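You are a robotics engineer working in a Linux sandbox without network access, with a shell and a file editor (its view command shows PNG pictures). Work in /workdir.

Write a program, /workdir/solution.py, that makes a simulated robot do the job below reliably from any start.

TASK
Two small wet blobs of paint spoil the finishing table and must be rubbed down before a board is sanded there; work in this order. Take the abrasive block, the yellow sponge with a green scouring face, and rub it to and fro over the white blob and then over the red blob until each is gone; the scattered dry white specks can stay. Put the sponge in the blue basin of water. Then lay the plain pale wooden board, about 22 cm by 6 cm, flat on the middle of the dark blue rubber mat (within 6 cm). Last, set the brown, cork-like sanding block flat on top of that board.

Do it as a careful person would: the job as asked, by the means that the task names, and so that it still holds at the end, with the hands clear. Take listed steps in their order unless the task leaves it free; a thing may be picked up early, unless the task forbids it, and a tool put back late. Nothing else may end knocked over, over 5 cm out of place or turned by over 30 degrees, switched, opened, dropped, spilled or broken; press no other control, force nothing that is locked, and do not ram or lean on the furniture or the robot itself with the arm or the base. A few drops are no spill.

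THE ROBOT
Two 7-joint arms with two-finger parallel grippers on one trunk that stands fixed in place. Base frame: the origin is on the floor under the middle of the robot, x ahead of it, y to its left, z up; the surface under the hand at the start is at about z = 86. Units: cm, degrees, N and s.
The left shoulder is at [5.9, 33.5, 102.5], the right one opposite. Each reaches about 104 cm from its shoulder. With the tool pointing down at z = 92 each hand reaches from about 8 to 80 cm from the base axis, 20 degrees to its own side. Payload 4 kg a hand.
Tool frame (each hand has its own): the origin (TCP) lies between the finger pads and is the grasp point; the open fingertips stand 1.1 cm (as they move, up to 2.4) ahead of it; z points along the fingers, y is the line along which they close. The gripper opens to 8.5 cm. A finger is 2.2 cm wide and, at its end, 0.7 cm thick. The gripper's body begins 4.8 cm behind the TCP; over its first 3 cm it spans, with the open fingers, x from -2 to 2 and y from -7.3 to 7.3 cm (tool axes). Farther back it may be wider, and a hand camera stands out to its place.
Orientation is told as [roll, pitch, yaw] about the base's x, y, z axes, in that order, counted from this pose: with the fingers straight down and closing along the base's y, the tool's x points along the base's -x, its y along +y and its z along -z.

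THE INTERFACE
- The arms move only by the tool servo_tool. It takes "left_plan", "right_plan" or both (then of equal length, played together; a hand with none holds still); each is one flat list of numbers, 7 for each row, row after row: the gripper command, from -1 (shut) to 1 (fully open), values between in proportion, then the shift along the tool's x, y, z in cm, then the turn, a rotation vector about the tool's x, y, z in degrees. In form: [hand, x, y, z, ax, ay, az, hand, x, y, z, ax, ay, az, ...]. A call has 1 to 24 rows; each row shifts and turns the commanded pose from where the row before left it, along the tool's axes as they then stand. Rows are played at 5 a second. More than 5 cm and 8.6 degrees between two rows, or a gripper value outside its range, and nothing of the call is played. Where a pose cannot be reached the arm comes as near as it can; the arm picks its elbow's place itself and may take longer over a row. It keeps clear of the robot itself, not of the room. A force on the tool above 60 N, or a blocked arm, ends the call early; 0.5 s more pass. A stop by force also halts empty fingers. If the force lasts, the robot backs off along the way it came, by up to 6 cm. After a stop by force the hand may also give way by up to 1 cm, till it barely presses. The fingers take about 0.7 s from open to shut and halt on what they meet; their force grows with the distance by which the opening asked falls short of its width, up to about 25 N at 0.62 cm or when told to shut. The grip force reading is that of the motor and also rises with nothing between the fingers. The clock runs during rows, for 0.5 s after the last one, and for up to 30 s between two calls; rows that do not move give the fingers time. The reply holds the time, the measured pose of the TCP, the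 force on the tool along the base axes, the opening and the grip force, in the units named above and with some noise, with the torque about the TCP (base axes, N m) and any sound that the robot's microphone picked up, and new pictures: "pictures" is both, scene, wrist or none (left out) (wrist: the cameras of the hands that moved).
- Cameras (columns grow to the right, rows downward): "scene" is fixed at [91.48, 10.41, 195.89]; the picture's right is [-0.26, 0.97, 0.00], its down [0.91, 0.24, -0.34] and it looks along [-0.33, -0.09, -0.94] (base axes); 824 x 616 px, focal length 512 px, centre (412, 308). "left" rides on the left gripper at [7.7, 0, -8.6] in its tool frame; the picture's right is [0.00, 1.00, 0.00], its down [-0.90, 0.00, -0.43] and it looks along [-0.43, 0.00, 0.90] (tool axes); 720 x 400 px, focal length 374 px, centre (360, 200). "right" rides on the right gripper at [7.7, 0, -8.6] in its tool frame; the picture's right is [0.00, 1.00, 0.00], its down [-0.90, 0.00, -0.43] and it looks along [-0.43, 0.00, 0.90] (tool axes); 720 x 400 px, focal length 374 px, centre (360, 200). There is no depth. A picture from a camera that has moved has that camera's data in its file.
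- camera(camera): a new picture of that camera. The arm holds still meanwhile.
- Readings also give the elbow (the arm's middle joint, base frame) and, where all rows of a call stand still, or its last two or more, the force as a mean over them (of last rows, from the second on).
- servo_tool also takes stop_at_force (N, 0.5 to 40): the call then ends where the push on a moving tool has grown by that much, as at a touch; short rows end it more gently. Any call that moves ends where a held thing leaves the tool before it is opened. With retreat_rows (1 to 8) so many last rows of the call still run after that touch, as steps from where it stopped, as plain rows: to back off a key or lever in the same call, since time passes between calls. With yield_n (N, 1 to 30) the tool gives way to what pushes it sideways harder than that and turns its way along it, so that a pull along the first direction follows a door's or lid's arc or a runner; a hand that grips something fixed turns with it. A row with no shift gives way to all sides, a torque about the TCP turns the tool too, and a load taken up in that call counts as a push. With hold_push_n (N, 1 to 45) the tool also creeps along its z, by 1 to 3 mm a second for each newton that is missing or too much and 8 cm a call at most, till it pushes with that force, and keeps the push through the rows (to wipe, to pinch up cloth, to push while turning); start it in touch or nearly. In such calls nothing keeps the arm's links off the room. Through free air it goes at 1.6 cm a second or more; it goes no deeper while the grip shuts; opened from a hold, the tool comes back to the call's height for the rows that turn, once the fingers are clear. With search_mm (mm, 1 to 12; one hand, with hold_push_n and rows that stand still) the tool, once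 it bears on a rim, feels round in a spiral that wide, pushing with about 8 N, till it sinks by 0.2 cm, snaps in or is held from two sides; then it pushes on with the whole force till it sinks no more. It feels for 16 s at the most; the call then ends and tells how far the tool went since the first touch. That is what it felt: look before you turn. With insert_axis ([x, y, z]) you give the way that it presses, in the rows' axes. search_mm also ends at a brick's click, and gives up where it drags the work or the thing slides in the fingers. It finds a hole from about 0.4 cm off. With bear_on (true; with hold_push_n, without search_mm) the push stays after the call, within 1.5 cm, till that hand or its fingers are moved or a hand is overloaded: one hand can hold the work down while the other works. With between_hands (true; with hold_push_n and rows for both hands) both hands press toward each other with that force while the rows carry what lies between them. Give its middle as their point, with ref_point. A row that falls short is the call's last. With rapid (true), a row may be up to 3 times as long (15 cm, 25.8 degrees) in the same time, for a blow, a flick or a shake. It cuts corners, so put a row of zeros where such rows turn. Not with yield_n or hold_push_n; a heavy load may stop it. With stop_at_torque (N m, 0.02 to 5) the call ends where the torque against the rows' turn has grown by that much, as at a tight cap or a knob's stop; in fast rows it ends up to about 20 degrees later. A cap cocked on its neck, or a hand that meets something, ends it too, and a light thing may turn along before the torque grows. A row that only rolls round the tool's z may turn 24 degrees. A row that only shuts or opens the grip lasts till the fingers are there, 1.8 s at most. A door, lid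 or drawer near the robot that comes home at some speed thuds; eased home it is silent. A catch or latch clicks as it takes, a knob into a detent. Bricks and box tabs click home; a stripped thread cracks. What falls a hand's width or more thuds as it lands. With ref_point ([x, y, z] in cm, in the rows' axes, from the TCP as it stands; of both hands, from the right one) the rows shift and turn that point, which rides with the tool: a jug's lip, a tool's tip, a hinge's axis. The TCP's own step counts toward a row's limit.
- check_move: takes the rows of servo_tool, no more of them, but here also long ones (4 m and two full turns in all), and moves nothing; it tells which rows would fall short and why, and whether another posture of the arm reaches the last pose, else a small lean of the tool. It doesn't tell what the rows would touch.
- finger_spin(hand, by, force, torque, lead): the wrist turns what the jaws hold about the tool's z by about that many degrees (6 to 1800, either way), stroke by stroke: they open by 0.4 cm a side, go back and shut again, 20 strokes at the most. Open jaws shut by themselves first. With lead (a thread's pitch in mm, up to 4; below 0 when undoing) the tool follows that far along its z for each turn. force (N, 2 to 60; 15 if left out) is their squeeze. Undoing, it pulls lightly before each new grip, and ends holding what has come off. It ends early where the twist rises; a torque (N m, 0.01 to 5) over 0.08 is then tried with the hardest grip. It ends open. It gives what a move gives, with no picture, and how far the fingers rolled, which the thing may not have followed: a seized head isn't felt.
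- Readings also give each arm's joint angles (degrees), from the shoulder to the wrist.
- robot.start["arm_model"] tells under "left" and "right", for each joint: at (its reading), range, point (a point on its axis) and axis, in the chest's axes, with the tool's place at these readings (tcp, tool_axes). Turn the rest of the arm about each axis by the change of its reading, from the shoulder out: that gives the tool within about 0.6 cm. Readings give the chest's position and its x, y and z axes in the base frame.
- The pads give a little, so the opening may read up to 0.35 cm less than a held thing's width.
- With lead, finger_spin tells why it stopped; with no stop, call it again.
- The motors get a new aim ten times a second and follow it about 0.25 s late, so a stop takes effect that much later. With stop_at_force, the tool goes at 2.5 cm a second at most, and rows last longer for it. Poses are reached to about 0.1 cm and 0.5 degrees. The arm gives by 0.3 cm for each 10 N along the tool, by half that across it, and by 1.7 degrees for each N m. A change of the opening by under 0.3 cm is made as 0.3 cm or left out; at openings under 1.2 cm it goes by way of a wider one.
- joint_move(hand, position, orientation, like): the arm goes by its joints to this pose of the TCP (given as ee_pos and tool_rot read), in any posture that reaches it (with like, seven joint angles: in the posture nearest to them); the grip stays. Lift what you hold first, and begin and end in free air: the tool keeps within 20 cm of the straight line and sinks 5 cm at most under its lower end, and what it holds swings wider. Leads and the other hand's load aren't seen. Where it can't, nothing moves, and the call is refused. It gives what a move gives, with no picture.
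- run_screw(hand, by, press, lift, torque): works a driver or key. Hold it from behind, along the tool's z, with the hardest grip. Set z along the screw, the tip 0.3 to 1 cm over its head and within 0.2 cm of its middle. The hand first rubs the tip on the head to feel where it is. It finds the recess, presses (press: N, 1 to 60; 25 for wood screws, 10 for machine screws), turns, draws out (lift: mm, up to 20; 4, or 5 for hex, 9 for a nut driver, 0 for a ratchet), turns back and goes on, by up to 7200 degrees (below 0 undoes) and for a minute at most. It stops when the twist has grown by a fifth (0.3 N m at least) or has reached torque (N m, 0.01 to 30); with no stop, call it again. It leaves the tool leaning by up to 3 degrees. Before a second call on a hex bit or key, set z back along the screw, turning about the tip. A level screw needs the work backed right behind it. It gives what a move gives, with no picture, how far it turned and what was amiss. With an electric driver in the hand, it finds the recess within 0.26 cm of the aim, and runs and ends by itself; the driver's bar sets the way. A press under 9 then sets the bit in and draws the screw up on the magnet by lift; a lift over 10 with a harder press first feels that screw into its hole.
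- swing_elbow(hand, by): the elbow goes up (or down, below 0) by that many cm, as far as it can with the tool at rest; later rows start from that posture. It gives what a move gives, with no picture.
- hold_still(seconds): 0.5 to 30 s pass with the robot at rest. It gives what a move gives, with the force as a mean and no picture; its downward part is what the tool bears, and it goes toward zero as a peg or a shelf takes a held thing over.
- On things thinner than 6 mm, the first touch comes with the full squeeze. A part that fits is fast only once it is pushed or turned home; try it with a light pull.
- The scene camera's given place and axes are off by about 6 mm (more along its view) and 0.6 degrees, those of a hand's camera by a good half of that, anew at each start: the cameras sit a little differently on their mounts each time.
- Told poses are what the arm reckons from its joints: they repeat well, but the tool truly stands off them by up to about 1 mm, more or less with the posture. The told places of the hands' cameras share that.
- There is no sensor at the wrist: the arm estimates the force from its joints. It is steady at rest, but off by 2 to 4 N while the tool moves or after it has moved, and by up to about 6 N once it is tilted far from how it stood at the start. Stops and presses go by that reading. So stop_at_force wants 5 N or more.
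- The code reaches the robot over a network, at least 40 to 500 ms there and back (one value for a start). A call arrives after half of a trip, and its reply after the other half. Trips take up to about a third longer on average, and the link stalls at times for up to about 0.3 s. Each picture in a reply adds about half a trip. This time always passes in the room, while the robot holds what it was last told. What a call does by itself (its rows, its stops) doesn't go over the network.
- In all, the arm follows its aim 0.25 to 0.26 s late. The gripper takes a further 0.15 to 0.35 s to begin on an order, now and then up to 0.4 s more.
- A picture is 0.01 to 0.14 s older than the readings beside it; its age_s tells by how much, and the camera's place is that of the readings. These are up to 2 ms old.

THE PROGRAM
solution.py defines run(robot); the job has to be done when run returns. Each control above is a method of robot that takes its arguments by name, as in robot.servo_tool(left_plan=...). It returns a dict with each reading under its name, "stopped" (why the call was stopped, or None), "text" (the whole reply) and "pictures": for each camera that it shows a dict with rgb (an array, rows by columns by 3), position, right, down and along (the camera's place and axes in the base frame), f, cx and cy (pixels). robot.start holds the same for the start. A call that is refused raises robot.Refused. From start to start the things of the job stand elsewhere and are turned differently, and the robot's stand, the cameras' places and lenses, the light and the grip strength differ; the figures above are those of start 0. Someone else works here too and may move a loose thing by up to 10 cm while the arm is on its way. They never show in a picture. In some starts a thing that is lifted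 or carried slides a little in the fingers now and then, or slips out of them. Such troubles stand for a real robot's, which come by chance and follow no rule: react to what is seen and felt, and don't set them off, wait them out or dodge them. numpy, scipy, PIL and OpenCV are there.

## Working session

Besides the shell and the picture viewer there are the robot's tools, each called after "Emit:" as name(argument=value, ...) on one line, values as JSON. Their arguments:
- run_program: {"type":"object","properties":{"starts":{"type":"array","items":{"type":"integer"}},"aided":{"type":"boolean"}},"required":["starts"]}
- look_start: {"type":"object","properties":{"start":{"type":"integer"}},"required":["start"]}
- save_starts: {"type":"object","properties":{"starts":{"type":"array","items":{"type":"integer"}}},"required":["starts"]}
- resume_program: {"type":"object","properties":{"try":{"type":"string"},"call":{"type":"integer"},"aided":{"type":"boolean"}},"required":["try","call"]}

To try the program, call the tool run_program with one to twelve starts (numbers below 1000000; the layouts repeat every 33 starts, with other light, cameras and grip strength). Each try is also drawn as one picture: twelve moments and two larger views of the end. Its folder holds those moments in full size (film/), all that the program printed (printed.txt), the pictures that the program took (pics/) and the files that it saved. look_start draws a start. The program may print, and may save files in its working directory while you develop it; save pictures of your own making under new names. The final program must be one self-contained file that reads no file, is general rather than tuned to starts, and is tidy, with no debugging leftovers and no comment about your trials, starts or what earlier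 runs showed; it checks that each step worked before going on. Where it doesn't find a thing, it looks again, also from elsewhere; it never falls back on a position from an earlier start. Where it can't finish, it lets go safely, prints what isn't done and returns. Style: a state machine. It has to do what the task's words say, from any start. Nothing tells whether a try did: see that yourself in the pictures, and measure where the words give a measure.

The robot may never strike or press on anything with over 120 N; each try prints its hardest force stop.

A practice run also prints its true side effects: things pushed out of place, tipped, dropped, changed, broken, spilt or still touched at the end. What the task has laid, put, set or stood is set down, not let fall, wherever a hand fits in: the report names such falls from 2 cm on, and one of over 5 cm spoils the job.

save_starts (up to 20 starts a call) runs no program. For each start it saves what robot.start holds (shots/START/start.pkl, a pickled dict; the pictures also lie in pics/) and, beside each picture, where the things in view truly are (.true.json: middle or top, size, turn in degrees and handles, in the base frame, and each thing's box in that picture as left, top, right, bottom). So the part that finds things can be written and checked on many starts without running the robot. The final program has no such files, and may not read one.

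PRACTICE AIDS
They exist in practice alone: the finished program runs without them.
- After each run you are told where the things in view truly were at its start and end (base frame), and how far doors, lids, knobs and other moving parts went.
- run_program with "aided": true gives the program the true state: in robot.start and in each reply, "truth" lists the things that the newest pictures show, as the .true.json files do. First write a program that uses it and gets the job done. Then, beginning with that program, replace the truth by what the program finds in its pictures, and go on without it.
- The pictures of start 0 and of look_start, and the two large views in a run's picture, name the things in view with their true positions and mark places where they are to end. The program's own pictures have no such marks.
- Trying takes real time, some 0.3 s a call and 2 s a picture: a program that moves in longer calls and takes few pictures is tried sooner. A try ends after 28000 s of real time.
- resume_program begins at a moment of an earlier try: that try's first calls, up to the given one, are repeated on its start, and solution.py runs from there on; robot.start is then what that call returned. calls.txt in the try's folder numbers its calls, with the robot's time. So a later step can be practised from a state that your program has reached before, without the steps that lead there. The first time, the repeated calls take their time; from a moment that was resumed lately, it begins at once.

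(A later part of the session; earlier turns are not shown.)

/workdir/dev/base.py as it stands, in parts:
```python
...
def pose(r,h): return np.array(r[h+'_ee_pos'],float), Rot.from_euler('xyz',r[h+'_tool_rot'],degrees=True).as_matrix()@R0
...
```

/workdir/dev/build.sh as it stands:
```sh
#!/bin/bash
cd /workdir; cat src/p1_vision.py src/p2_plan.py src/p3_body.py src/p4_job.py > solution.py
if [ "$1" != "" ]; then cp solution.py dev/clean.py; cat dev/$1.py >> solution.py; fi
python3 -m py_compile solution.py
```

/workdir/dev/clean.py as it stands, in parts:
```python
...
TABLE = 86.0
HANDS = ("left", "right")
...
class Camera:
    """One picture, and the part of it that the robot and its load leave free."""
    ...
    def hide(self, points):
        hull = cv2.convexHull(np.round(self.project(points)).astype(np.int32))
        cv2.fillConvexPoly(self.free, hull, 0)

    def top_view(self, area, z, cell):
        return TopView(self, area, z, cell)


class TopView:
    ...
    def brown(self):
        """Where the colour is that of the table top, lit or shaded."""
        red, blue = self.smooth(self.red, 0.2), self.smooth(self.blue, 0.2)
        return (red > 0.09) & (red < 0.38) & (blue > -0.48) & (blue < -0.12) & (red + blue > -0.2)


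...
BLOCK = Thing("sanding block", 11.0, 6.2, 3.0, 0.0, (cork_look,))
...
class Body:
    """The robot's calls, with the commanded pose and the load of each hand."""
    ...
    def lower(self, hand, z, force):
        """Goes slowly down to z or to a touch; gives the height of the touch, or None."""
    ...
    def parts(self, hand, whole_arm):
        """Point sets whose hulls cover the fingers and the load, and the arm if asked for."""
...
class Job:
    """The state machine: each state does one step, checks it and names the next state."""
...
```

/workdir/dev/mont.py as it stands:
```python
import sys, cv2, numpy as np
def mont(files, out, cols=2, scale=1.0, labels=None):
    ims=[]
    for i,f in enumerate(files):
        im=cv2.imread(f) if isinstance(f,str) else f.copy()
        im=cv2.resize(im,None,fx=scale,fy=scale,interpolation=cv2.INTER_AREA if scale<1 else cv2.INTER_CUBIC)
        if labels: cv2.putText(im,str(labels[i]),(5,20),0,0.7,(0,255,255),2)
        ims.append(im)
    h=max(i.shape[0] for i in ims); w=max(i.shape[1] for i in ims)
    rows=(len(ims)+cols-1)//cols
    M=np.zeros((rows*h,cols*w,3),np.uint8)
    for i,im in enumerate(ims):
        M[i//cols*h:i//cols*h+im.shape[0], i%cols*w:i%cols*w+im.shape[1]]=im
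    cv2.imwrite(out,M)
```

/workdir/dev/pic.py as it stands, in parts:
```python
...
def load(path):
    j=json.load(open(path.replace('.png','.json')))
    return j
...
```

Emit:
run_program(starts=[0,3,28])

```text
start 0: the program ran to its end; ended at 361 s after 139 calls; force stops 0; side effects: none; picture: runs/010_start0/film.png
truly, at the start (base frame, cm): grout sponge middle [37.1, 2.9, 87.6]; water basin middle [63.9, 28.3, 90.0], turned -4.0 degrees; maple offcut middle [59.8, -21.8, 86.9], turned -120.0 degrees; sanding mat middle [87.0, -11.5, 86.2], turned 102.0 degrees; sanding block middle [34.2, -7.4, 87.5], turned 0.0 degrees; caulking gun trigger middle [37.5, -30.4, 87.8], turned to -0.0 degrees (shut 0.0, open 20.0); tack cloth middle [31.8, 39.6, 86.3], its own corners [[39.0, 48.6, 86.4], [23.4, 46.9, 86.3], [24.8, 31.2, 86.3], [40.4, 32.9, 86.4]], 100% lying open; caulking gun middle [36.3, -36.3, 88.1], turned 10.0 degrees
truly, at the end (base frame, cm): grout sponge middle [64.1, 29.0, 88.0]; water basin middle [63.9, 28.3, 90.0], turned -4.0 degrees; maple offcut middle [87.0, -11.5, 87.3], turned -164.0 degrees; sanding mat middle [87.0, -11.5, 86.2], turned 102.0 degrees; sanding block middle [85.1, -12.0, 89.8], turned 13.0 degrees; caulking gun middle [36.3, -36.3, 88.1], turned 10.0 degrees; tack cloth middle [31.8, 39.6, 86.3], its own corners [[39.0, 48.6, 86.4], [23.4, 46.9, 86.3], [24.8, 31.2, 86.3], [40.4, 32.9, 86.4]], 100% lying open; nozzle cap middle [34.9, -59.9, 88.8], turned 10.0 degrees; caulking gun trigger middle [37.5, -30.4, 87.8], turned to -0.0 degrees (shut 0.0, open 20.0)
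truly, parts that move: caulking gun trigger turns from 0 (shut) to 20 (open) degrees: -0 at the start, -0 to -0 on the way, -0 at the end; plinth frame turns from -1 (shut) to 1 (open) degrees: -1 at the start, -1 to -1 on the way, -1 at the end; spray bottle trigger turns from 0 (shut) to 20 (open) degrees: -0 at the start, -0 to -0 on the way, -0 at the end
0 s: find_blobs
23 s: take_sponge
   #9 scene basin: [63.5 27.5 -0.5] -> [64.2 28.3 -7.2]
   #9 scene sanding block: [ 33.4  -8.4 179.3] -> [34.1 -7.7 -1.3]
   #9 scene sponge: [ 36.6   1.9 176.5] -> [37.3  2.7 -4.2]
   #12 hand sponge: [37.3  2.7 -4.2] -> [37.3  2.8 -3.5]
   #14 hand sponge: [37.3  2.8 -3.5] -> [37.4  2.8 -3.5]
   #18 grip left op 3.83 f 9.1 at [37.4  2.8 89.2 -3.5  0. ]
50 s: rub_white
   #26 press z 89.30 F [-1.28, 1.69, 6.1] gf 8.9
  0 points of white paint left
   #39 press z 89.30 F [0.86, 0.15, 6.01] gf 9.1
  0 points of white paint left
136 s: rub_red
   #48 scene sanding block: [34.2 -7.9  0.8] -> None
   #57 press z 89.05 F [-1.44, 0.43, 6.64] gf 9.5
  4 points of red paint left
   #72 press z 89.05 F [-0.27, 0.01, 5.07] gf 9.2
  0 points of red paint left
233 s: dunk_sponge
   #84 hand basin: [64.2 28.2  7.2] -> [64.  28.7 -6.1]
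   #87 STOP stopped in row 8 (left hand): the force on the tool changed by as much as was asked; the commanded pose now lies on the row's line, as far along as the tool got
   #87 touch 89.95 (to 88.55) F[-0.9, -0.1, 5.1]
258 s: check_sponge
   #94 scene sponge: [37.4  2.8 -3.5] -> None
264 s: take_board
   #98 hand board: [ 60.  -22.1  60.6] -> [ 60.3 -21.7  60.3]
   #100 hand board: [ 60.3 -21.7  60.3] -> [ 60.4 -21.8  60.9]
   #102 STOP stopped in row 18 (right hand): the force on the tool changed by as much as was asked; the commanded pose now lies on the row's line, as far along as the tool got
   #102 touch 87.56 (to 86.83) F[1.3, 0.0, -0.3]
   #104 grip right op 6.40 f 24.9 at [ 60.3 -22.1  88.2  60.9  30. ]
289 s: lay_board
   #110 STOP stopped in row 14 (right hand): the force on the tool changed by as much as was asked; the commanded pose now lies on the row's line, as far along as the tool got
   #110 touch 88.59 (to 87.80) F[1.5, -0.8, -2.5]
305 s: check_board
310 s: take_block
   #120 hand sanding block: [ 34.1  -7.7 178.8] -> [34.3 -7.5 -0.1]
   #122 hand sanding block: [34.3 -7.5 -0.1] -> [ 34.3  -7.6 179.9]
   #126 grip right op 6.20 f 24.9 at [ 34.1  -7.6  89.  359.9  30. ]
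334 s: set_block
   #131 hand board: [ 87.3 -11.5  15.8] -> [ 85.2 -12.1  12.8]
   #133 STOP stopped in row 10 (right hand): the force on the tool changed by as much as was asked; the commanded pose now lies on the row's line, as far along as the tool got
   #133 touch 91.42 (to 90.39) F[2.2, -1.4, -0.3]
355 s: check_block
   #139 scene board: [ 85.2 -12.1  12.8] -> [ 87.7 -11.8  16. ]
The job is done.

start 3: the program ran to its end; ended at 469 s after 197 calls; force stops 0; side effects: none; picture: runs/010_start3/film.png
truly, at the start (base frame, cm): grout sponge middle [22.5, 15.3, 87.6]; water basin middle [59.1, 39.5, 90.0], turned 63.0 degrees; maple offcut middle [54.1, -26.4, 86.9], turned 93.0 degrees; sanding mat middle [86.4, -12.9, 86.2], turned -76.0 degrees; sanding block middle [29.1, 1.2, 87.5], turned -174.0 degrees; caulking gun trigger middle [37.5, -30.4, 87.8], turned to -0.0 degrees (shut 0.0, open 20.0); caulking gun middle [36.3, -36.3, 88.1], turned 10.0 degrees; tack cloth middle [31.8, 39.6, 86.3], its own corners [[39.0, 48.6, 86.4], [23.4, 46.9, 86.3], [24.8, 31.2, 86.3], [40.4, 32.9, 86.4]], 100% lying open
truly, at the end (base frame, cm): grout sponge middle [58.6, 39.3, 88.0]; water basin middle [59.1, 39.5, 90.0], turned 63.0 degrees; maple offcut middle [87.0, -13.2, 87.3], turned 17.0 degrees; sanding mat middle [86.4, -12.9, 86.2], turned -76.0 degrees; sanding block middle [87.4, -13.2, 89.8], turned -161.0 degrees; caulking gun middle [36.3, -36.3, 88.1], turned 10.0 degrees; tack cloth middle [31.8, 39.6, 86.3], its own corners [[39.0, 48.6, 86.4], [23.4, 46.9, 86.3], [24.8, 31.2, 86.3], [40.4, 32.9, 86.4]], 100% lying open; nozzle cap middle [34.9, -59.9, 88.8], turned 10.0 degrees; caulking gun trigger middle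 [37.5, -30.4, 87.8], turned to -0.0 degrees (shut 0.0, open 20.0)
truly, parts that move: caulking gun trigger turns from 0 (shut) to 20 (open) degrees: -0 at the start, -0 to -0 on the way, -0 at the end; plinth frame turns from -1 (shut) to 1 (open) degrees: -1 at the start, -1 to -1 on the way, -1 at the end
the tool got
   #106 touch 87.53 (to 86.83) F[-0.3, -3.6, 3.0]
   #108 grip right op 6.38 f 21.4 at [ 54.  -27.   88.2  92.1  30. ]
297 s: lay_board
   #114 STOP stopped in row 14 (right hand): the force on the tool changed by as much as was asked; the commanded pose now lies on the row's line, as far along as the tool got
   #114 touch 88.69 (to 87.80) F[-0.8, -1.0, 2.1]
313 s: check_board
319 s: take_block
   #124 hand sanding block: [28.8  0.6  5.8] -> [28.8  1.   5.7]
   #126 hand sanding block: [28.8  1.   5.7] -> [28.8  1.1  5.6]
   #130 grip right op 6.19 f 21.9 at [28.8  1.1 88.7  5.6  0. ]
341 s: stop_over
   #134 STOP stopped in row 10 (right hand): the force on the tool changed by as much as was asked; the commanded pose now lies on the row's line, as far along as the tool got
   #134 touch 90.18 (to 87.75) F[-0.6, -0.9, -0.1]
   #135 STOP stopped in row 4 (right hand): the force on the tool changed by as much as was asked; the commanded pose now lies on the row's line, as far along as the tool got
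   #135 touch 90.05 (to 87.75) F[-0.1, -1.3, 1.5]
357 s: check_board
363 s: take_block
   #145 hand sanding block: [ 60.4  -8.4 169.8] -> [ 60.   -8.1 -10.5]
   #147 hand sanding block: [ 60.   -8.1 -10.5] -> [ 60.1  -8.  169.9]
   #151 grip right op 6.19 f 21.6 at [ 59.8  -8.   89.  349.9  30. ]
384 s: set_block
   #156 hand board: [ 87.2 -13.4  18.5] -> [ 90.7 -12.5  19.6]
   #159 hand board: [ 90.7 -12.5  19.6] -> [ 86.8 -13.7  16.7]
   #162 hand board: [ 86.8 -13.7  16.7] -> [96.7 -9.7 24.4]
  trouble: the right hand fell short of its pose
401 s: set_block
   #165 scene board: [96.7 -9.7 24.4] -> None
   #168 STOP stopped in row 24 (right hand): the force on the tool changed by as much as was asked; the commanded pose now lies on the row's line, as far along as the tool got
   #168 touch 89.05 (to 88.09) F[-0.1, -2.1, 4.0]
416 s: check_board
   #173 scene board: [96.7 -9.7 24.4] -> [ 87.2 -13.5  18.2]
423 s: take_block
   #177 hand sanding block: [ 60.5  -8.6 170.2] -> [ 60.1  -8.3 169.6]
   #179 hand sanding block: [ 60.1  -8.3 169.6] -> [ 60.2  -8.2 -10.2]
   #183 grip right op 6.19 f 20.8 at [ 59.9  -8.2  89.  349.8  30. ]
445 s: set_block
   #188 hand board: [ 87.2 -13.4  18.4] -> None
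   #191 STOP stopped in row 10 (right hand): the force on the tool changed by as much as was asked; the commanded pose now lies on the row's line, as far along as the tool got
   #191 touch 91.38 (to 90.39) F[-0.4, -1.9, 3.5]
463 s: check_block
The job is done.

start 28: the program ran to its end; ended at 323 s after 159 calls; force stops 0; side effects: none; picture: runs/010_start28/film.png
truly, at the start (base frame, cm): grout sponge middle [82.5, -20.6, 87.6]; water basin middle [64.2, -33.5, 90.0], turned -4.0 degrees; maple offcut middle [73.0, 17.0, 86.9], turned 0.0 degrees; sanding mat middle [38.2, 23.5, 86.2], turned 176.0 degrees; sanding block middle [90.9, -2.8, 87.5], turned -169.0 degrees; pull tray middle [35.0, -28.0, 88.0], turned 0.0 degrees; short brass bar pull middle [32.8, -26.5, 86.9], turned -3.0 degrees; short black bar pull middle [32.9, -31.4, 86.9], turned 1.0 degrees; short nickel bar pull middle [32.8, -36.0, 86.9], turned -1.0 degrees; leveling leg screw middle [35.0, -51.0, 91.1], turned to -360.0 degrees (shut -432.0, open 432.0); plinth frame middle [55.0, -57.0, 95.9], turned to -1.0 degrees (shut -1.0, open 1.0)
truly, at the end (base frame, cm): grout sponge middle [63.8, -33.5, 88.0]; water basin middle [64.2, -33.5, 90.0], turned -4.0 degrees; maple offcut middle [73.0, 17.0, 86.9], turned 0.0 degrees; sanding mat middle [38.2, 23.5, 86.2], turned 176.0 degrees; sanding block middle [92.8, -1.7, 87.5], turned -164.0 degrees; spray bottle middle [30.0, 50.0, 99.5], turned 0.0 degrees; short nickel bar pull middle [32.8, -36.0, 86.9], turned -1.0 degrees; plinth frame middle [55.0, -57.0, 95.9], turned to -1.0 degrees (shut -1.0, open 1.0); short black bar pull middle [32.9, -31.4, 86.9], turned 1.0 degrees; pull tray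 middle [35.0, -28.0, 88.0], turned 0.0 degrees; short brass bar pull middle [32.8, -26.5, 86.9], turned -3.0 degrees; black countertop sample middle [40.1, 63.6, 87.0], turned 3.0 degrees
truly, parts that move: leveling leg screw turns from -432 (shut) to 432 (open) degrees: -360 at the start, -360 to -360 on the way, -360 at the end; plinth frame turns from -1 (shut) to 1 (open) degrees: -1 at the start, -1 to -1 on the way, -1 at the end; caulking gun trigger turns from 0 (shut) to 20 (open) degrees: -0 at the start, -0 to -0 on the way, -0 at the end
sponge: [ 82.8 -17.8   3.9] -> [ 82.9 -20.6 184. ]
   #12 hand sponge: [ 82.9 -20.6 184. ] -> [ 82.8 -20.5   3.3]
   #14 hand sponge: [ 82.8 -20.5   3.3] -> [ 82.8 -20.5   3.5]
   #18 grip right op 3.88 f 7.4 at [ 82.4 -20.5  89.4 363.5  24. ]
42 s: rub_white
   #30 press z 89.13 F [1.94, -1.63, 6.07] gf 9.3
  52 points of white paint left
   #43 press z 89.58 F [2.69, -2.01, 3.7] gf 8.0
  0 points of white paint left
120 s: rub_red
   #52 scene sanding block: [91.  -2.5 11.7] -> [92.9 -1.4 16.6]
   #64 press z 88.93 F [0.21, -1.01, 5.4] gf 8.7
  0 points of red paint left
   #81 press z 89.13 F [2.22, -0.65, 5.92] gf 8.2
  0 points of red paint left
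203 s: dunk_sponge
   #93 hand basin: [ 65.  -33.3  21.3] -> [ 64.1 -33.5  24.6]
   #96 STOP stopped in row 8 (right hand): the force on the tool changed by as much as was asked; the commanded pose now lies on the row's line, as far along as the tool got
   #96 touch 90.07 (to 88.83) F[1.3, -0.8, 3.0]
222 s: check_sponge
   #103 scene sponge: [ 82.8 -20.5   3.5] -> None
226 s: take_board
   #107 hand board: [73.1 16.6  1.1] -> [ 68.2   5.5 142.3]
  trouble: the board is not where it was
234 s: take_board
   #111 scene board: [ 68.2   5.5 142.3] -> [73.1 16.6  0.9]
   #114 hand board: [73.1 16.6  0.9] -> [ 68.3   5.6 142.4]
  trouble: the board is not where it was
246 s: take_board
   #118 scene board: [ 68.3   5.6 142.4] -> [ 73.1  16.6 181.3]
   #121 hand board: [ 73.1  16.6 181.3] -> [ 68.4   5.5 142.2]
  trouble: the board is not where it was
258 s: take_board
   #125 scene board: [ 68.4   5.5 142.2] -> [73.1 16.6  0.7]
   #128 hand board: [73.1 16.6  0.7] -> [ 68.3   5.5 142.3]
  trouble: the board is not where it was
270 s: take_board
   #132 scene board: [ 68.3   5.5 142.3] -> [ 73.1  16.6 180.9]
   #135 hand board: [ 73.1  16.6 180.9] -> [ 68.3   5.5 142.4]
  trouble: the board is not where it was
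282 s: take_board
   #139 scene board: [ 68.3   5.5 142.4] -> [73.1 16.6  1.1]
   #142 hand board: [73.1 16.6  1.1] -> [ 68.3   5.5 141.8]
  trouble: the board is not where it was
294 s: take_board
   #146 scene board: [ 68.3   5.5 141.8] -> [ 73.1  16.6 181. ]
   #149 hand board: [ 73.1  16.6 181. ] -> [ 68.3   5.5 142.2]
  trouble: the board is not where it was
306 s: take_board
   #153 scene board: [ 68.3   5.5 142.2] -> [73.1 16.6  1. ]
   #156 hand board: [73.1 16.6  1. ] -> [ 68.3   5.5 142.2]
  trouble: the board is not where it was
Not done: lay the board on the mat; set the sanding block on the board
```

```bash
cd /workdir && grep -v STOP runs/010_start3/printed.txt | head -40; ls runs/010_start28/pics | grep png | tr '\n' ' '; echo; ls runs/010_start3/pics | grep png | tr '\n' ' '; ls runs/010_start3/film
```

```text
0 s: find_blobs
24 s: take_sponge
   #9 scene mat: [ 86.2 -14.7 103.9] -> [ 86.6 -13.2 103.8]
   #9 scene basin: [58.5 37.5  5.4] -> [58.9 39.1  1.8]
   #9 scene board: [ 53.8 -28.5  92.9] -> [ 54.2 -27.   93. ]
   #9 scene sanding block: [28.4 -1.   6.1] -> [28.8  0.6  6.2]
   #9 scene sponge: [21.8 13.2 92.2] -> [22.4 14.7 92.6]
   #12 hand sponge: [22.4 14.7 92.6] -> [22.6 15.3 93.1]
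   #14 hand sponge: [22.6 15.3 93.1] -> [22.6 15.2 92.8]
   #18 grip left op 3.91 f 9.8 at [ 22.6  15.2  89.2 272.8   0. ]
48 s: rub_white
   #31 press z 88.85 F [-0.02, 0.25, 7.28] gf 9.6
  0 points of white paint left
   #44 press z 89.30 F [1.38, 0.24, 5.3] gf 8.6
  0 points of white paint left
143 s: rub_red
   #59 press z 89.30 F [-0.04, -0.64, 6.69] gf 9.0
  0 points of red paint left
   #76 press z 88.85 F [-0.82, -0.17, 7.12] gf 9.5
  0 points of red paint left
234 s: dunk_sponge
   #88 hand basin: [59.  39.1  4.4] -> [58.7 39.1 12.2]
   #91 touch 90.04 (to 88.55) F[0.3, 0.4, 4.5]
258 s: check_sponge
   #98 scene sponge: [22.6 15.2 92.8] -> None
266 s: take_board
   #102 hand board: [ 54.2 -27.   92.9] -> [ 53.9 -26.9  91.9]
   #104 hand board: [ 53.9 -26.9  91.9] -> [ 54.  -26.8  92.1]
   #106 touch 87.53 (to 86.83) F[-0.3, -3.6, 3.0]
   #108 grip right op 6.38 f 21.4 at [ 54.  -27.   88.2  92.1  30. ]
297 s: lay_board
   #114 touch 88.69 (to 87.80) F[-0.8, -1.0, 2.1]
313 s: check_board
319 s: take_block
   #124 hand sanding block: [28.8  0.6  5.8] -> [28.8  1.   5.7]
   #126 hand sanding block: [28.8  1.   5.7] -> [28.8  1.1  5.6]
   #130 grip right op 6.19 f 21.9 at [28.8  1.1 88.7  5.6  0. ]
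341 s: stop_over
   #134 touch 90.18 (to 87.75) F[-0.6, -0.9, -0.1]
   #135 touch 90.05 (to 87.75) F[-0.1, -1.3, 1.5]
000_left.png 000_right.png 000_scene.png 005_scene.png 009_left.png 013_scene.png 016_right.png 019_right.png 026_scene.png 051_right.png 069_right.png 070_scene.png 094_right.png 115_right.png 116_scene.png 119_right.png 130_scene.png 131_scene.png 134_left.png 138_scene.png 141_left.png 145_scene.png 148_left.png 152_scene.png 155_left.png 159_scene.png 162_left.png 166_scene.png 169_left.png 173_scene.png 176_left.png 180_scene.png 183_left.png 
000_left.png 000_right.png 000_scene.png 005_scene.png 009_right.png 013_scene.png 017_left.png 019_left.png 027_scene.png 055_left.png 073_left.png 074_scene.png 092_left.png 113_left.png 114_scene.png 117_left.png 129_scene.png 130_scene.png 134_right.png 136_right.png 142_scene.png 145_scene.png 152_scene.png 153_scene.png 156_right.png 158_right.png 175_scene.png 176_scene.png 179_right.png 181_right.png 188_scene.png 191_right.png 194_right.png 197_right.png 200_scene.png 209_scene.png 210_scene.png 213_right.png 215_right.png 221_scene.png 224_right.png 225_scene.png 233_scene.png 00_0s.png
01_30s.png
02_60s.png
03_93s.png
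04_143s.png
05_194s.png
06_266s.png
07_319s.png
08_384s.png
09_423s.png
10_445s.png
11_469s.png
```

View /workdir/runs/010_start28/film.png

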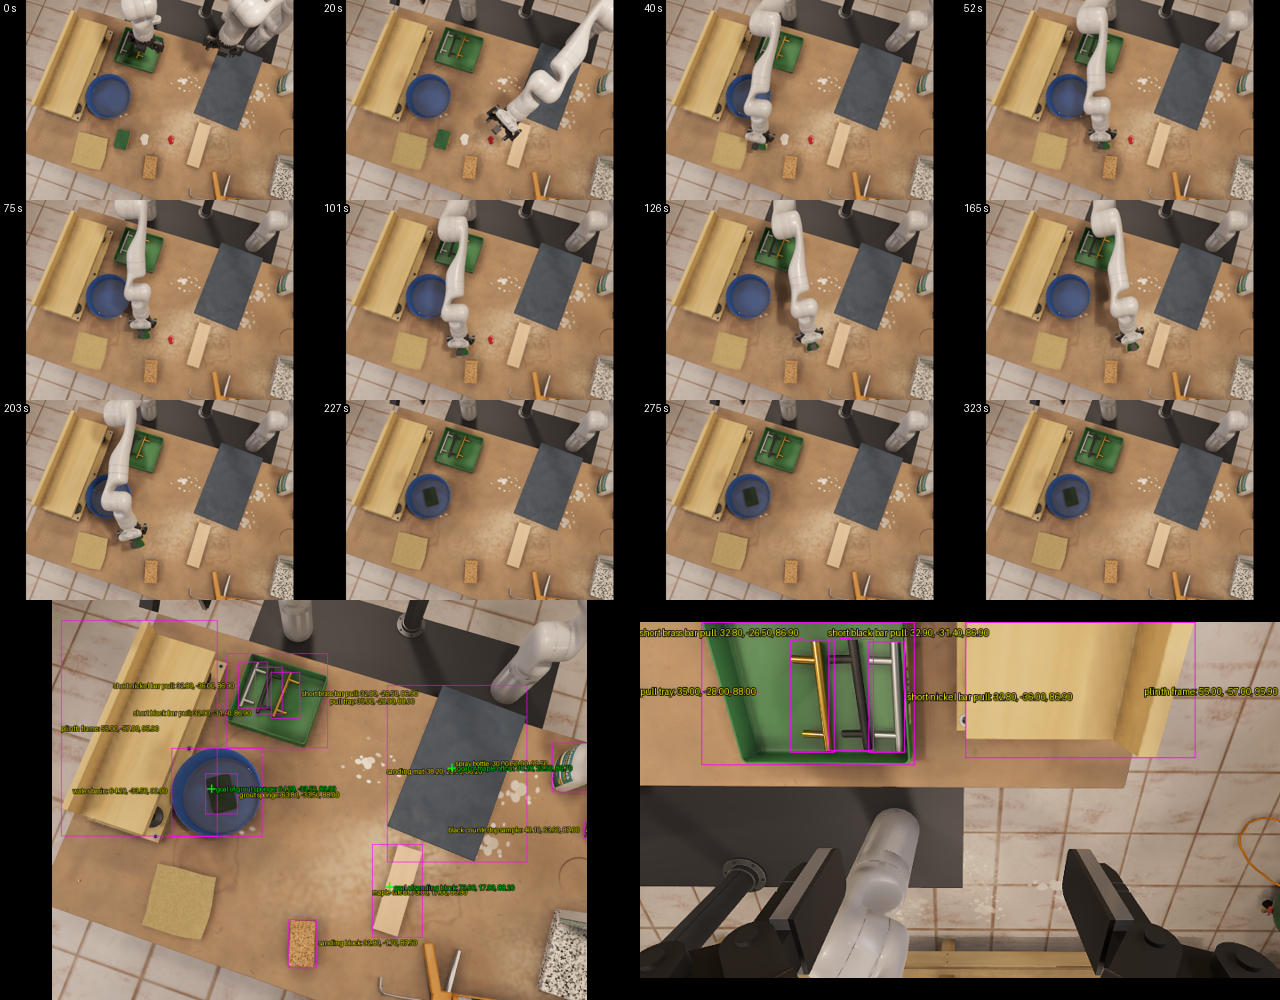

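```bash
cd /workdir && python3 -c "
import sys; sys.path.insert(0,'dev')
from mont import mont
a='runs/010_start28/pics/';b='runs/010_start3/pics/'
mont([a+'134_left.png',a+'051_right.png',a+'069_right.png',a+'115_right.png',b+'191_right.png',b+'197_right.png',b+'224_right.png',b+'158_right.png'],'view/a.png',2)"
```

```text
(no output)
```

View /workdir/view/a.png

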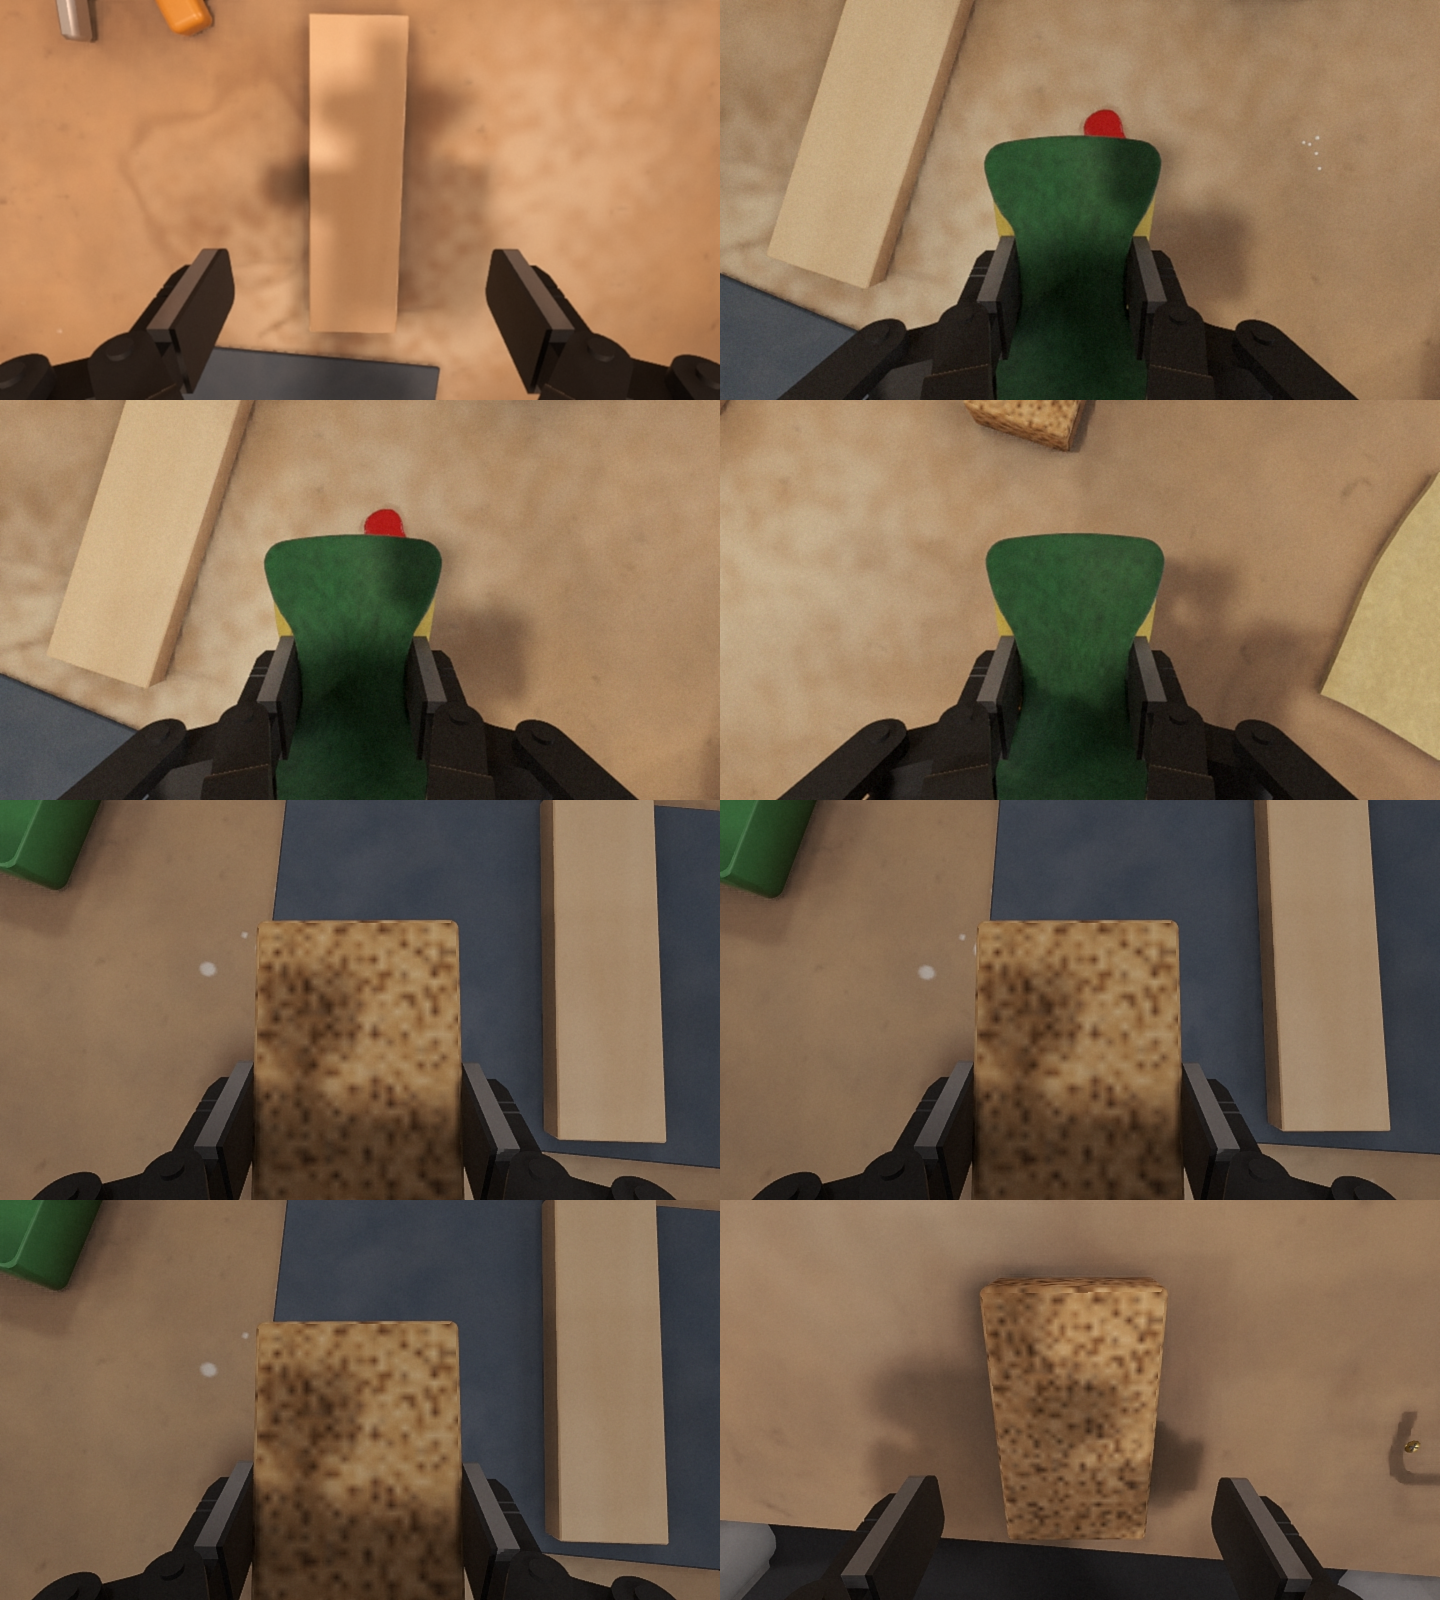

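```bash
cd /workdir && cat > dev/t3.py <<'E'
import sys; sys.path.insert(0,'dev')
exec(open('dev/clean.py').read())
import pickle
np.set_printoptions(precision=2,suppress=True,linewidth=200)
class R: pass
rows=[]
for i in range(40):
    r=R(); r.start=pickle.load(open(f'shots/{i}/start.pkl','rb')); b=Body(r)
    s=Camera(r.start['pictures']['scene'])
    for h in HANDS:
        for p in b.parts(h,True): s.hide(p)
    A=(22,105,-50,50)
    v=s.top_view(A,TABLE,0.5); ok=v.brown()&v.seen
    f=lambda v:np.stack([v.light,v.red,v.blue],-1)
    row=list(np.median(f(v)[ok],0))
    for h in HANDS:
        c=Camera(r.start['pictures'][h])
        for p in b.parts(h,False): c.hide(p)
        w=c.top_view(A,TABLE,0.5); m=ok&w.seen
        row+=list(np.median((f(w)-f(v))[m],0)) if m.sum()>50 else [np.nan]*3
    rows.append(row); print(i,np.array(row))
rows=np.array(rows); print(np.nanmean(rows,0),np.nanstd(rows,0),np.nanmin(rows,0),np.nanmax(rows,0),sep='\n')
E
python3 dev/t3.py
```

```text
0 [ 4.84  0.26 -0.34  0.08 -0.02  0.02  0.14 -0.02  0.01]
1 [ 5.04  0.24 -0.3  -0.03 -0.02 -0.   -0.01 -0.02  0.02]
2 [ 4.94  0.3  -0.34 -0.12 -0.07  0.03 -0.05 -0.08  0.04]
3 [ 4.92  0.24 -0.28  0.02 -0.02 -0.01 -0.21 -0.02  0.03]
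4 [ 4.9   0.28 -0.34  0.01 -0.05  0.04 -0.03  0.01 -0.03]
5 [ 5.    0.24 -0.3   0.07 -0.02 -0.01 -0.08 -0.   -0.01]
6 [ 4.85  0.25 -0.3   0.12 -0.09  0.06  0.02  0.01 -0.01]
7 [ 4.81  0.26 -0.34  0.22 -0.07  0.04 -0.07 -0.04  0.03]
8 [ 4.81  0.26 -0.32  0.15  0.02  0.01  0.11 -0.03  0.01]
9 [ 4.79  0.22 -0.31  0.15  0.02 -0.01  0.15  0.04 -0.  ]
10 [ 4.86  0.21 -0.25  0.04  0.05 -0.04  0.14  0.04 -0.05]
11 [ 4.86  0.22 -0.33  0.03  0.05 -0.03  0.07  0.   -0.  ]
12 [ 4.88  0.28 -0.32 -0.08  0.01 -0.01  0.04 -0.02  0.02]
13 [ 4.93  0.27 -0.32 -0.03 -0.03 -0.    0.03 -0.01 -0.  ]
14 [ 5.03  0.28 -0.34  0.04 -0.06  0.04  0.06 -0.05  0.03]
15 [ 4.93  0.27 -0.3   0.03 -0.03 -0.01 -0.03 -0.04  0.  ]
16 [ 4.95  0.22 -0.28  0.15 -0.04  0.03  0.14 -0.01  0.04]
17 [ 5.01  0.22 -0.27  0.09  0.02 -0.02  0.08 -0.03  0.02]
18 [ 5.    0.25 -0.34  0.05 -0.02  0.01  0.06 -0.03  0.01]
19 [ 4.96  0.22 -0.28  0.11  0.01 -0.01 -0.05 -0.03 -0.  ]
20 [ 4.85  0.24 -0.29  0.   -0.01  0.01  0.07  0.04 -0.02]
21 [ 5.14  0.19 -0.21 -0.21  0.01 -0.03  0.06 -0.02  0.01]
22 [ 4.97  0.26 -0.32  0.05  0.    0.    0.05 -0.01 -0.02]
23 [ 4.98  0.29 -0.36 -0.19 -0.01  0.04 -0.07 -0.07  0.09]
24 [ 5.04  0.25 -0.34 -0.16 -0.    0.   -0.11 -0.01  0.01]
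25 [ 5.02  0.23 -0.31 -0.08 -0.   -0.02  0.04 -0.01  0.01]
26 [ 4.91  0.25 -0.3   0.05 -0.04  0.03  0.18 -0.02  0.01]
27 [ 5.    0.24 -0.3   0.02  0.   -0.   -0.13  0.02 -0.  ]
28 [ 4.92  0.23 -0.3   0.04  0.09 -0.07  0.05 -0.01  0.  ]
29 [ 4.92  0.24 -0.3   0.07  0.01 -0.02 -0.21 -0.01  0.  ]
30 [ 4.87  0.23 -0.3   0.09  0.04 -0.01  0.05  0.01  0.  ]
31 [ 5.01  0.26 -0.29 -0.1  -0.06  0.04  0.06 -0.08  0.06]
32 [ 5.09  0.21 -0.28  0.03 -0.02 -0.   -0.04 -0.   -0.01]
33 [ 4.86  0.23 -0.31  0.08  0.01 -0.01  0.12 -0.02  0.  ]
34 [ 4.92  0.24 -0.32 -0.02  0.    0.02  0.01  0.    0.  ]
35 [ 4.89  0.28 -0.3  -0.02 -0.05  0.02 -0.12 -0.01 -0.02]
36 [ 4.86  0.29 -0.37  0.   -0.03  0.    0.06 -0.03  0.01]
37 [ 4.95  0.24 -0.29  0.2  -0.04  0.05  0.07 -0.    0.02]
38 [ 5.07  0.26 -0.3   0.   -0.05  0.04 -0.01 -0.04  0.03]
39 [ 4.8   0.25 -0.35 -0.03 -0.01  0.    0.08  0.04 -0.02]
[ 4.93  0.25 -0.31  0.02 -0.01  0.01  0.02 -0.01  0.01]
[0.08 0.02 0.03 0.09 0.04 0.03 0.09 0.03 0.02]
[ 4.79  0.19 -0.37 -0.21 -0.09 -0.07 -0.21 -0.08 -0.05]
[ 5.14  0.3  -0.21  0.22  0.09  0.06  0.18  0.04  0.09]
```

```bash
cd /workdir && cat > dev/x2.py <<'E'


def run(robot):
    j = Job(robot); b = j.body; hand = j.hand = "right"
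    b.opening[hand] = 0; b.load[hand] = BLOCK
    print(b.pose[hand], [t for t in robot.start.get("truth", []) if "block" in t["name"]])
    r = robot.camera(camera="right")
    print([t for t in r.get("truth", []) if "block" in t["name"]])
    for f in (6, 9, 15, 20):
        print(f, b.lower(hand, 87.7, f), b.reading["right_ee_pos"], b.reading["right_wrist_force"], b.reading["right_wrist_torque"])
        r = robot.camera(camera="right")
        print([t for t in r.get("truth", []) if "block" in t["name"]])
E
dev/build.sh x2
```

```text
(no output)
```

Emit:
resume_program(try="010_start3", call=133, aided=true)

```text
start 3: the program ran to its end; ended at 359 s after 9 calls; force stops 0; side effects: sanding block is still touched; picture: runs/011_start3/film.png
truly, at the start (base frame, cm): grout sponge middle [22.5, 15.3, 87.6]; water basin middle [59.1, 39.5, 90.0], turned 63.0 degrees; maple offcut middle [54.1, -26.4, 86.9], turned 93.0 degrees; sanding mat middle [86.4, -12.9, 86.2], turned -76.0 degrees; sanding block middle [29.1, 1.2, 87.5], turned -174.0 degrees; caulking gun trigger middle [37.5, -30.4, 87.8], turned to -0.0 degrees (shut 0.0, open 20.0); caulking gun middle [36.3, -36.3, 88.1], turned 10.0 degrees; tack cloth middle [31.8, 39.6, 86.3], its own corners [[39.0, 48.6, 86.4], [23.4, 46.9, 86.3], [24.8, 31.2, 86.3], [40.4, 32.9, 86.4]], 100% lying open
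truly, at the end (base frame, cm): grout sponge middle [58.6, 39.3, 88.0]; water basin middle [59.1, 39.5, 90.0], turned 63.0 degrees; maple offcut middle [87.0, -13.2, 87.3], turned 17.0 degrees; sanding mat middle [86.4, -12.9, 86.2], turned -76.0 degrees; sanding block middle [60.4, -7.9, 87.5], turned 171.0 degrees; caulking gun trigger middle [37.5, -30.4, 87.8], turned to -0.0 degrees (shut 0.0, open 20.0); tack cloth middle [31.8, 39.6, 86.3], its own corners [[39.0, 48.6, 86.4], [23.4, 46.9, 86.3], [24.8, 31.2, 86.3], [40.4, 32.9, 86.4]], 100% lying open; caulking gun middle [36.3, -36.3, 88.1], turned 10.0 degrees
truly, parts that move: caulking gun trigger turns from 0 (shut) to 20 (open) degrees: -0 at the start, -0 to -0 on the way, -0 at the end; plinth frame turns from -1 (shut) to 1 (open) degrees: -1 at the start, -1 to -1 on the way, -1 at the end
[60.02       -8.         92.9        -8.99982547 -0.10000015] [{'name': 'sanding block', 'centre': [60.3, -8.0, 90.4], 'size': [11.0, 6.2, 3.0], 'yaw': 171.0, 'tilt': 2, 'foot_top_z': [88.6, 92.1]}]
[{'name': 'sanding block', 'centre': [60.3, -8.0, 90.4], 'size': [11.0, 6.2, 3.0], 'yaw': 171.0, 'tilt': 2, 'foot_top_z': [88.6, 92.1]}]
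6 90.17 [60.07, -7.94, 90.17] [-1.0, -0.6, 0.5] [0.01, -0.13, 0.18]
[{'name': 'sanding block', 'centre': [60.4, -7.9, 87.6], 'size': [11.0, 6.2, 3.0], 'yaw': 171.0, 'tilt': 1, 'foot_top_z': [86.0, 89.2]}]
9 90.0 [60.08, -7.96, 90.0] [-0.7, -0.4, 0.8] [0.16, -0.1, 0.06]
[{'name': 'sanding block', 'centre': [60.4, -7.9, 87.5], 'size': [11.0, 6.2, 3.0], 'yaw': 171.0, 'tilt': 0, 'foot_top_z': [86.0, 89.0]}]
15 89.99 [60.11, -7.97, 89.99] [-0.4, 0.2, 1.2] [-0.08, -0.05, 0.09]
[{'name': 'sanding block', 'centre': [60.5, -7.9, 87.5], 'size': [11.0, 6.2, 3.0], 'yaw': 171.0, 'tilt': 0, 'foot_top_z': [86.0, 89.0]}]
20 89.94 [60.08, -7.93, 89.94] [0.6, 0.8, 1.5] [-0.1, 0.02, 0.05]
[{'name': 'sanding block', 'centre': [60.4, -7.9, 87.5], 'size': [11.0, 6.2, 3.0], 'yaw': 171.0, 'tilt': 0, 'foot_top_z': [86.0, 89.0]}]
```

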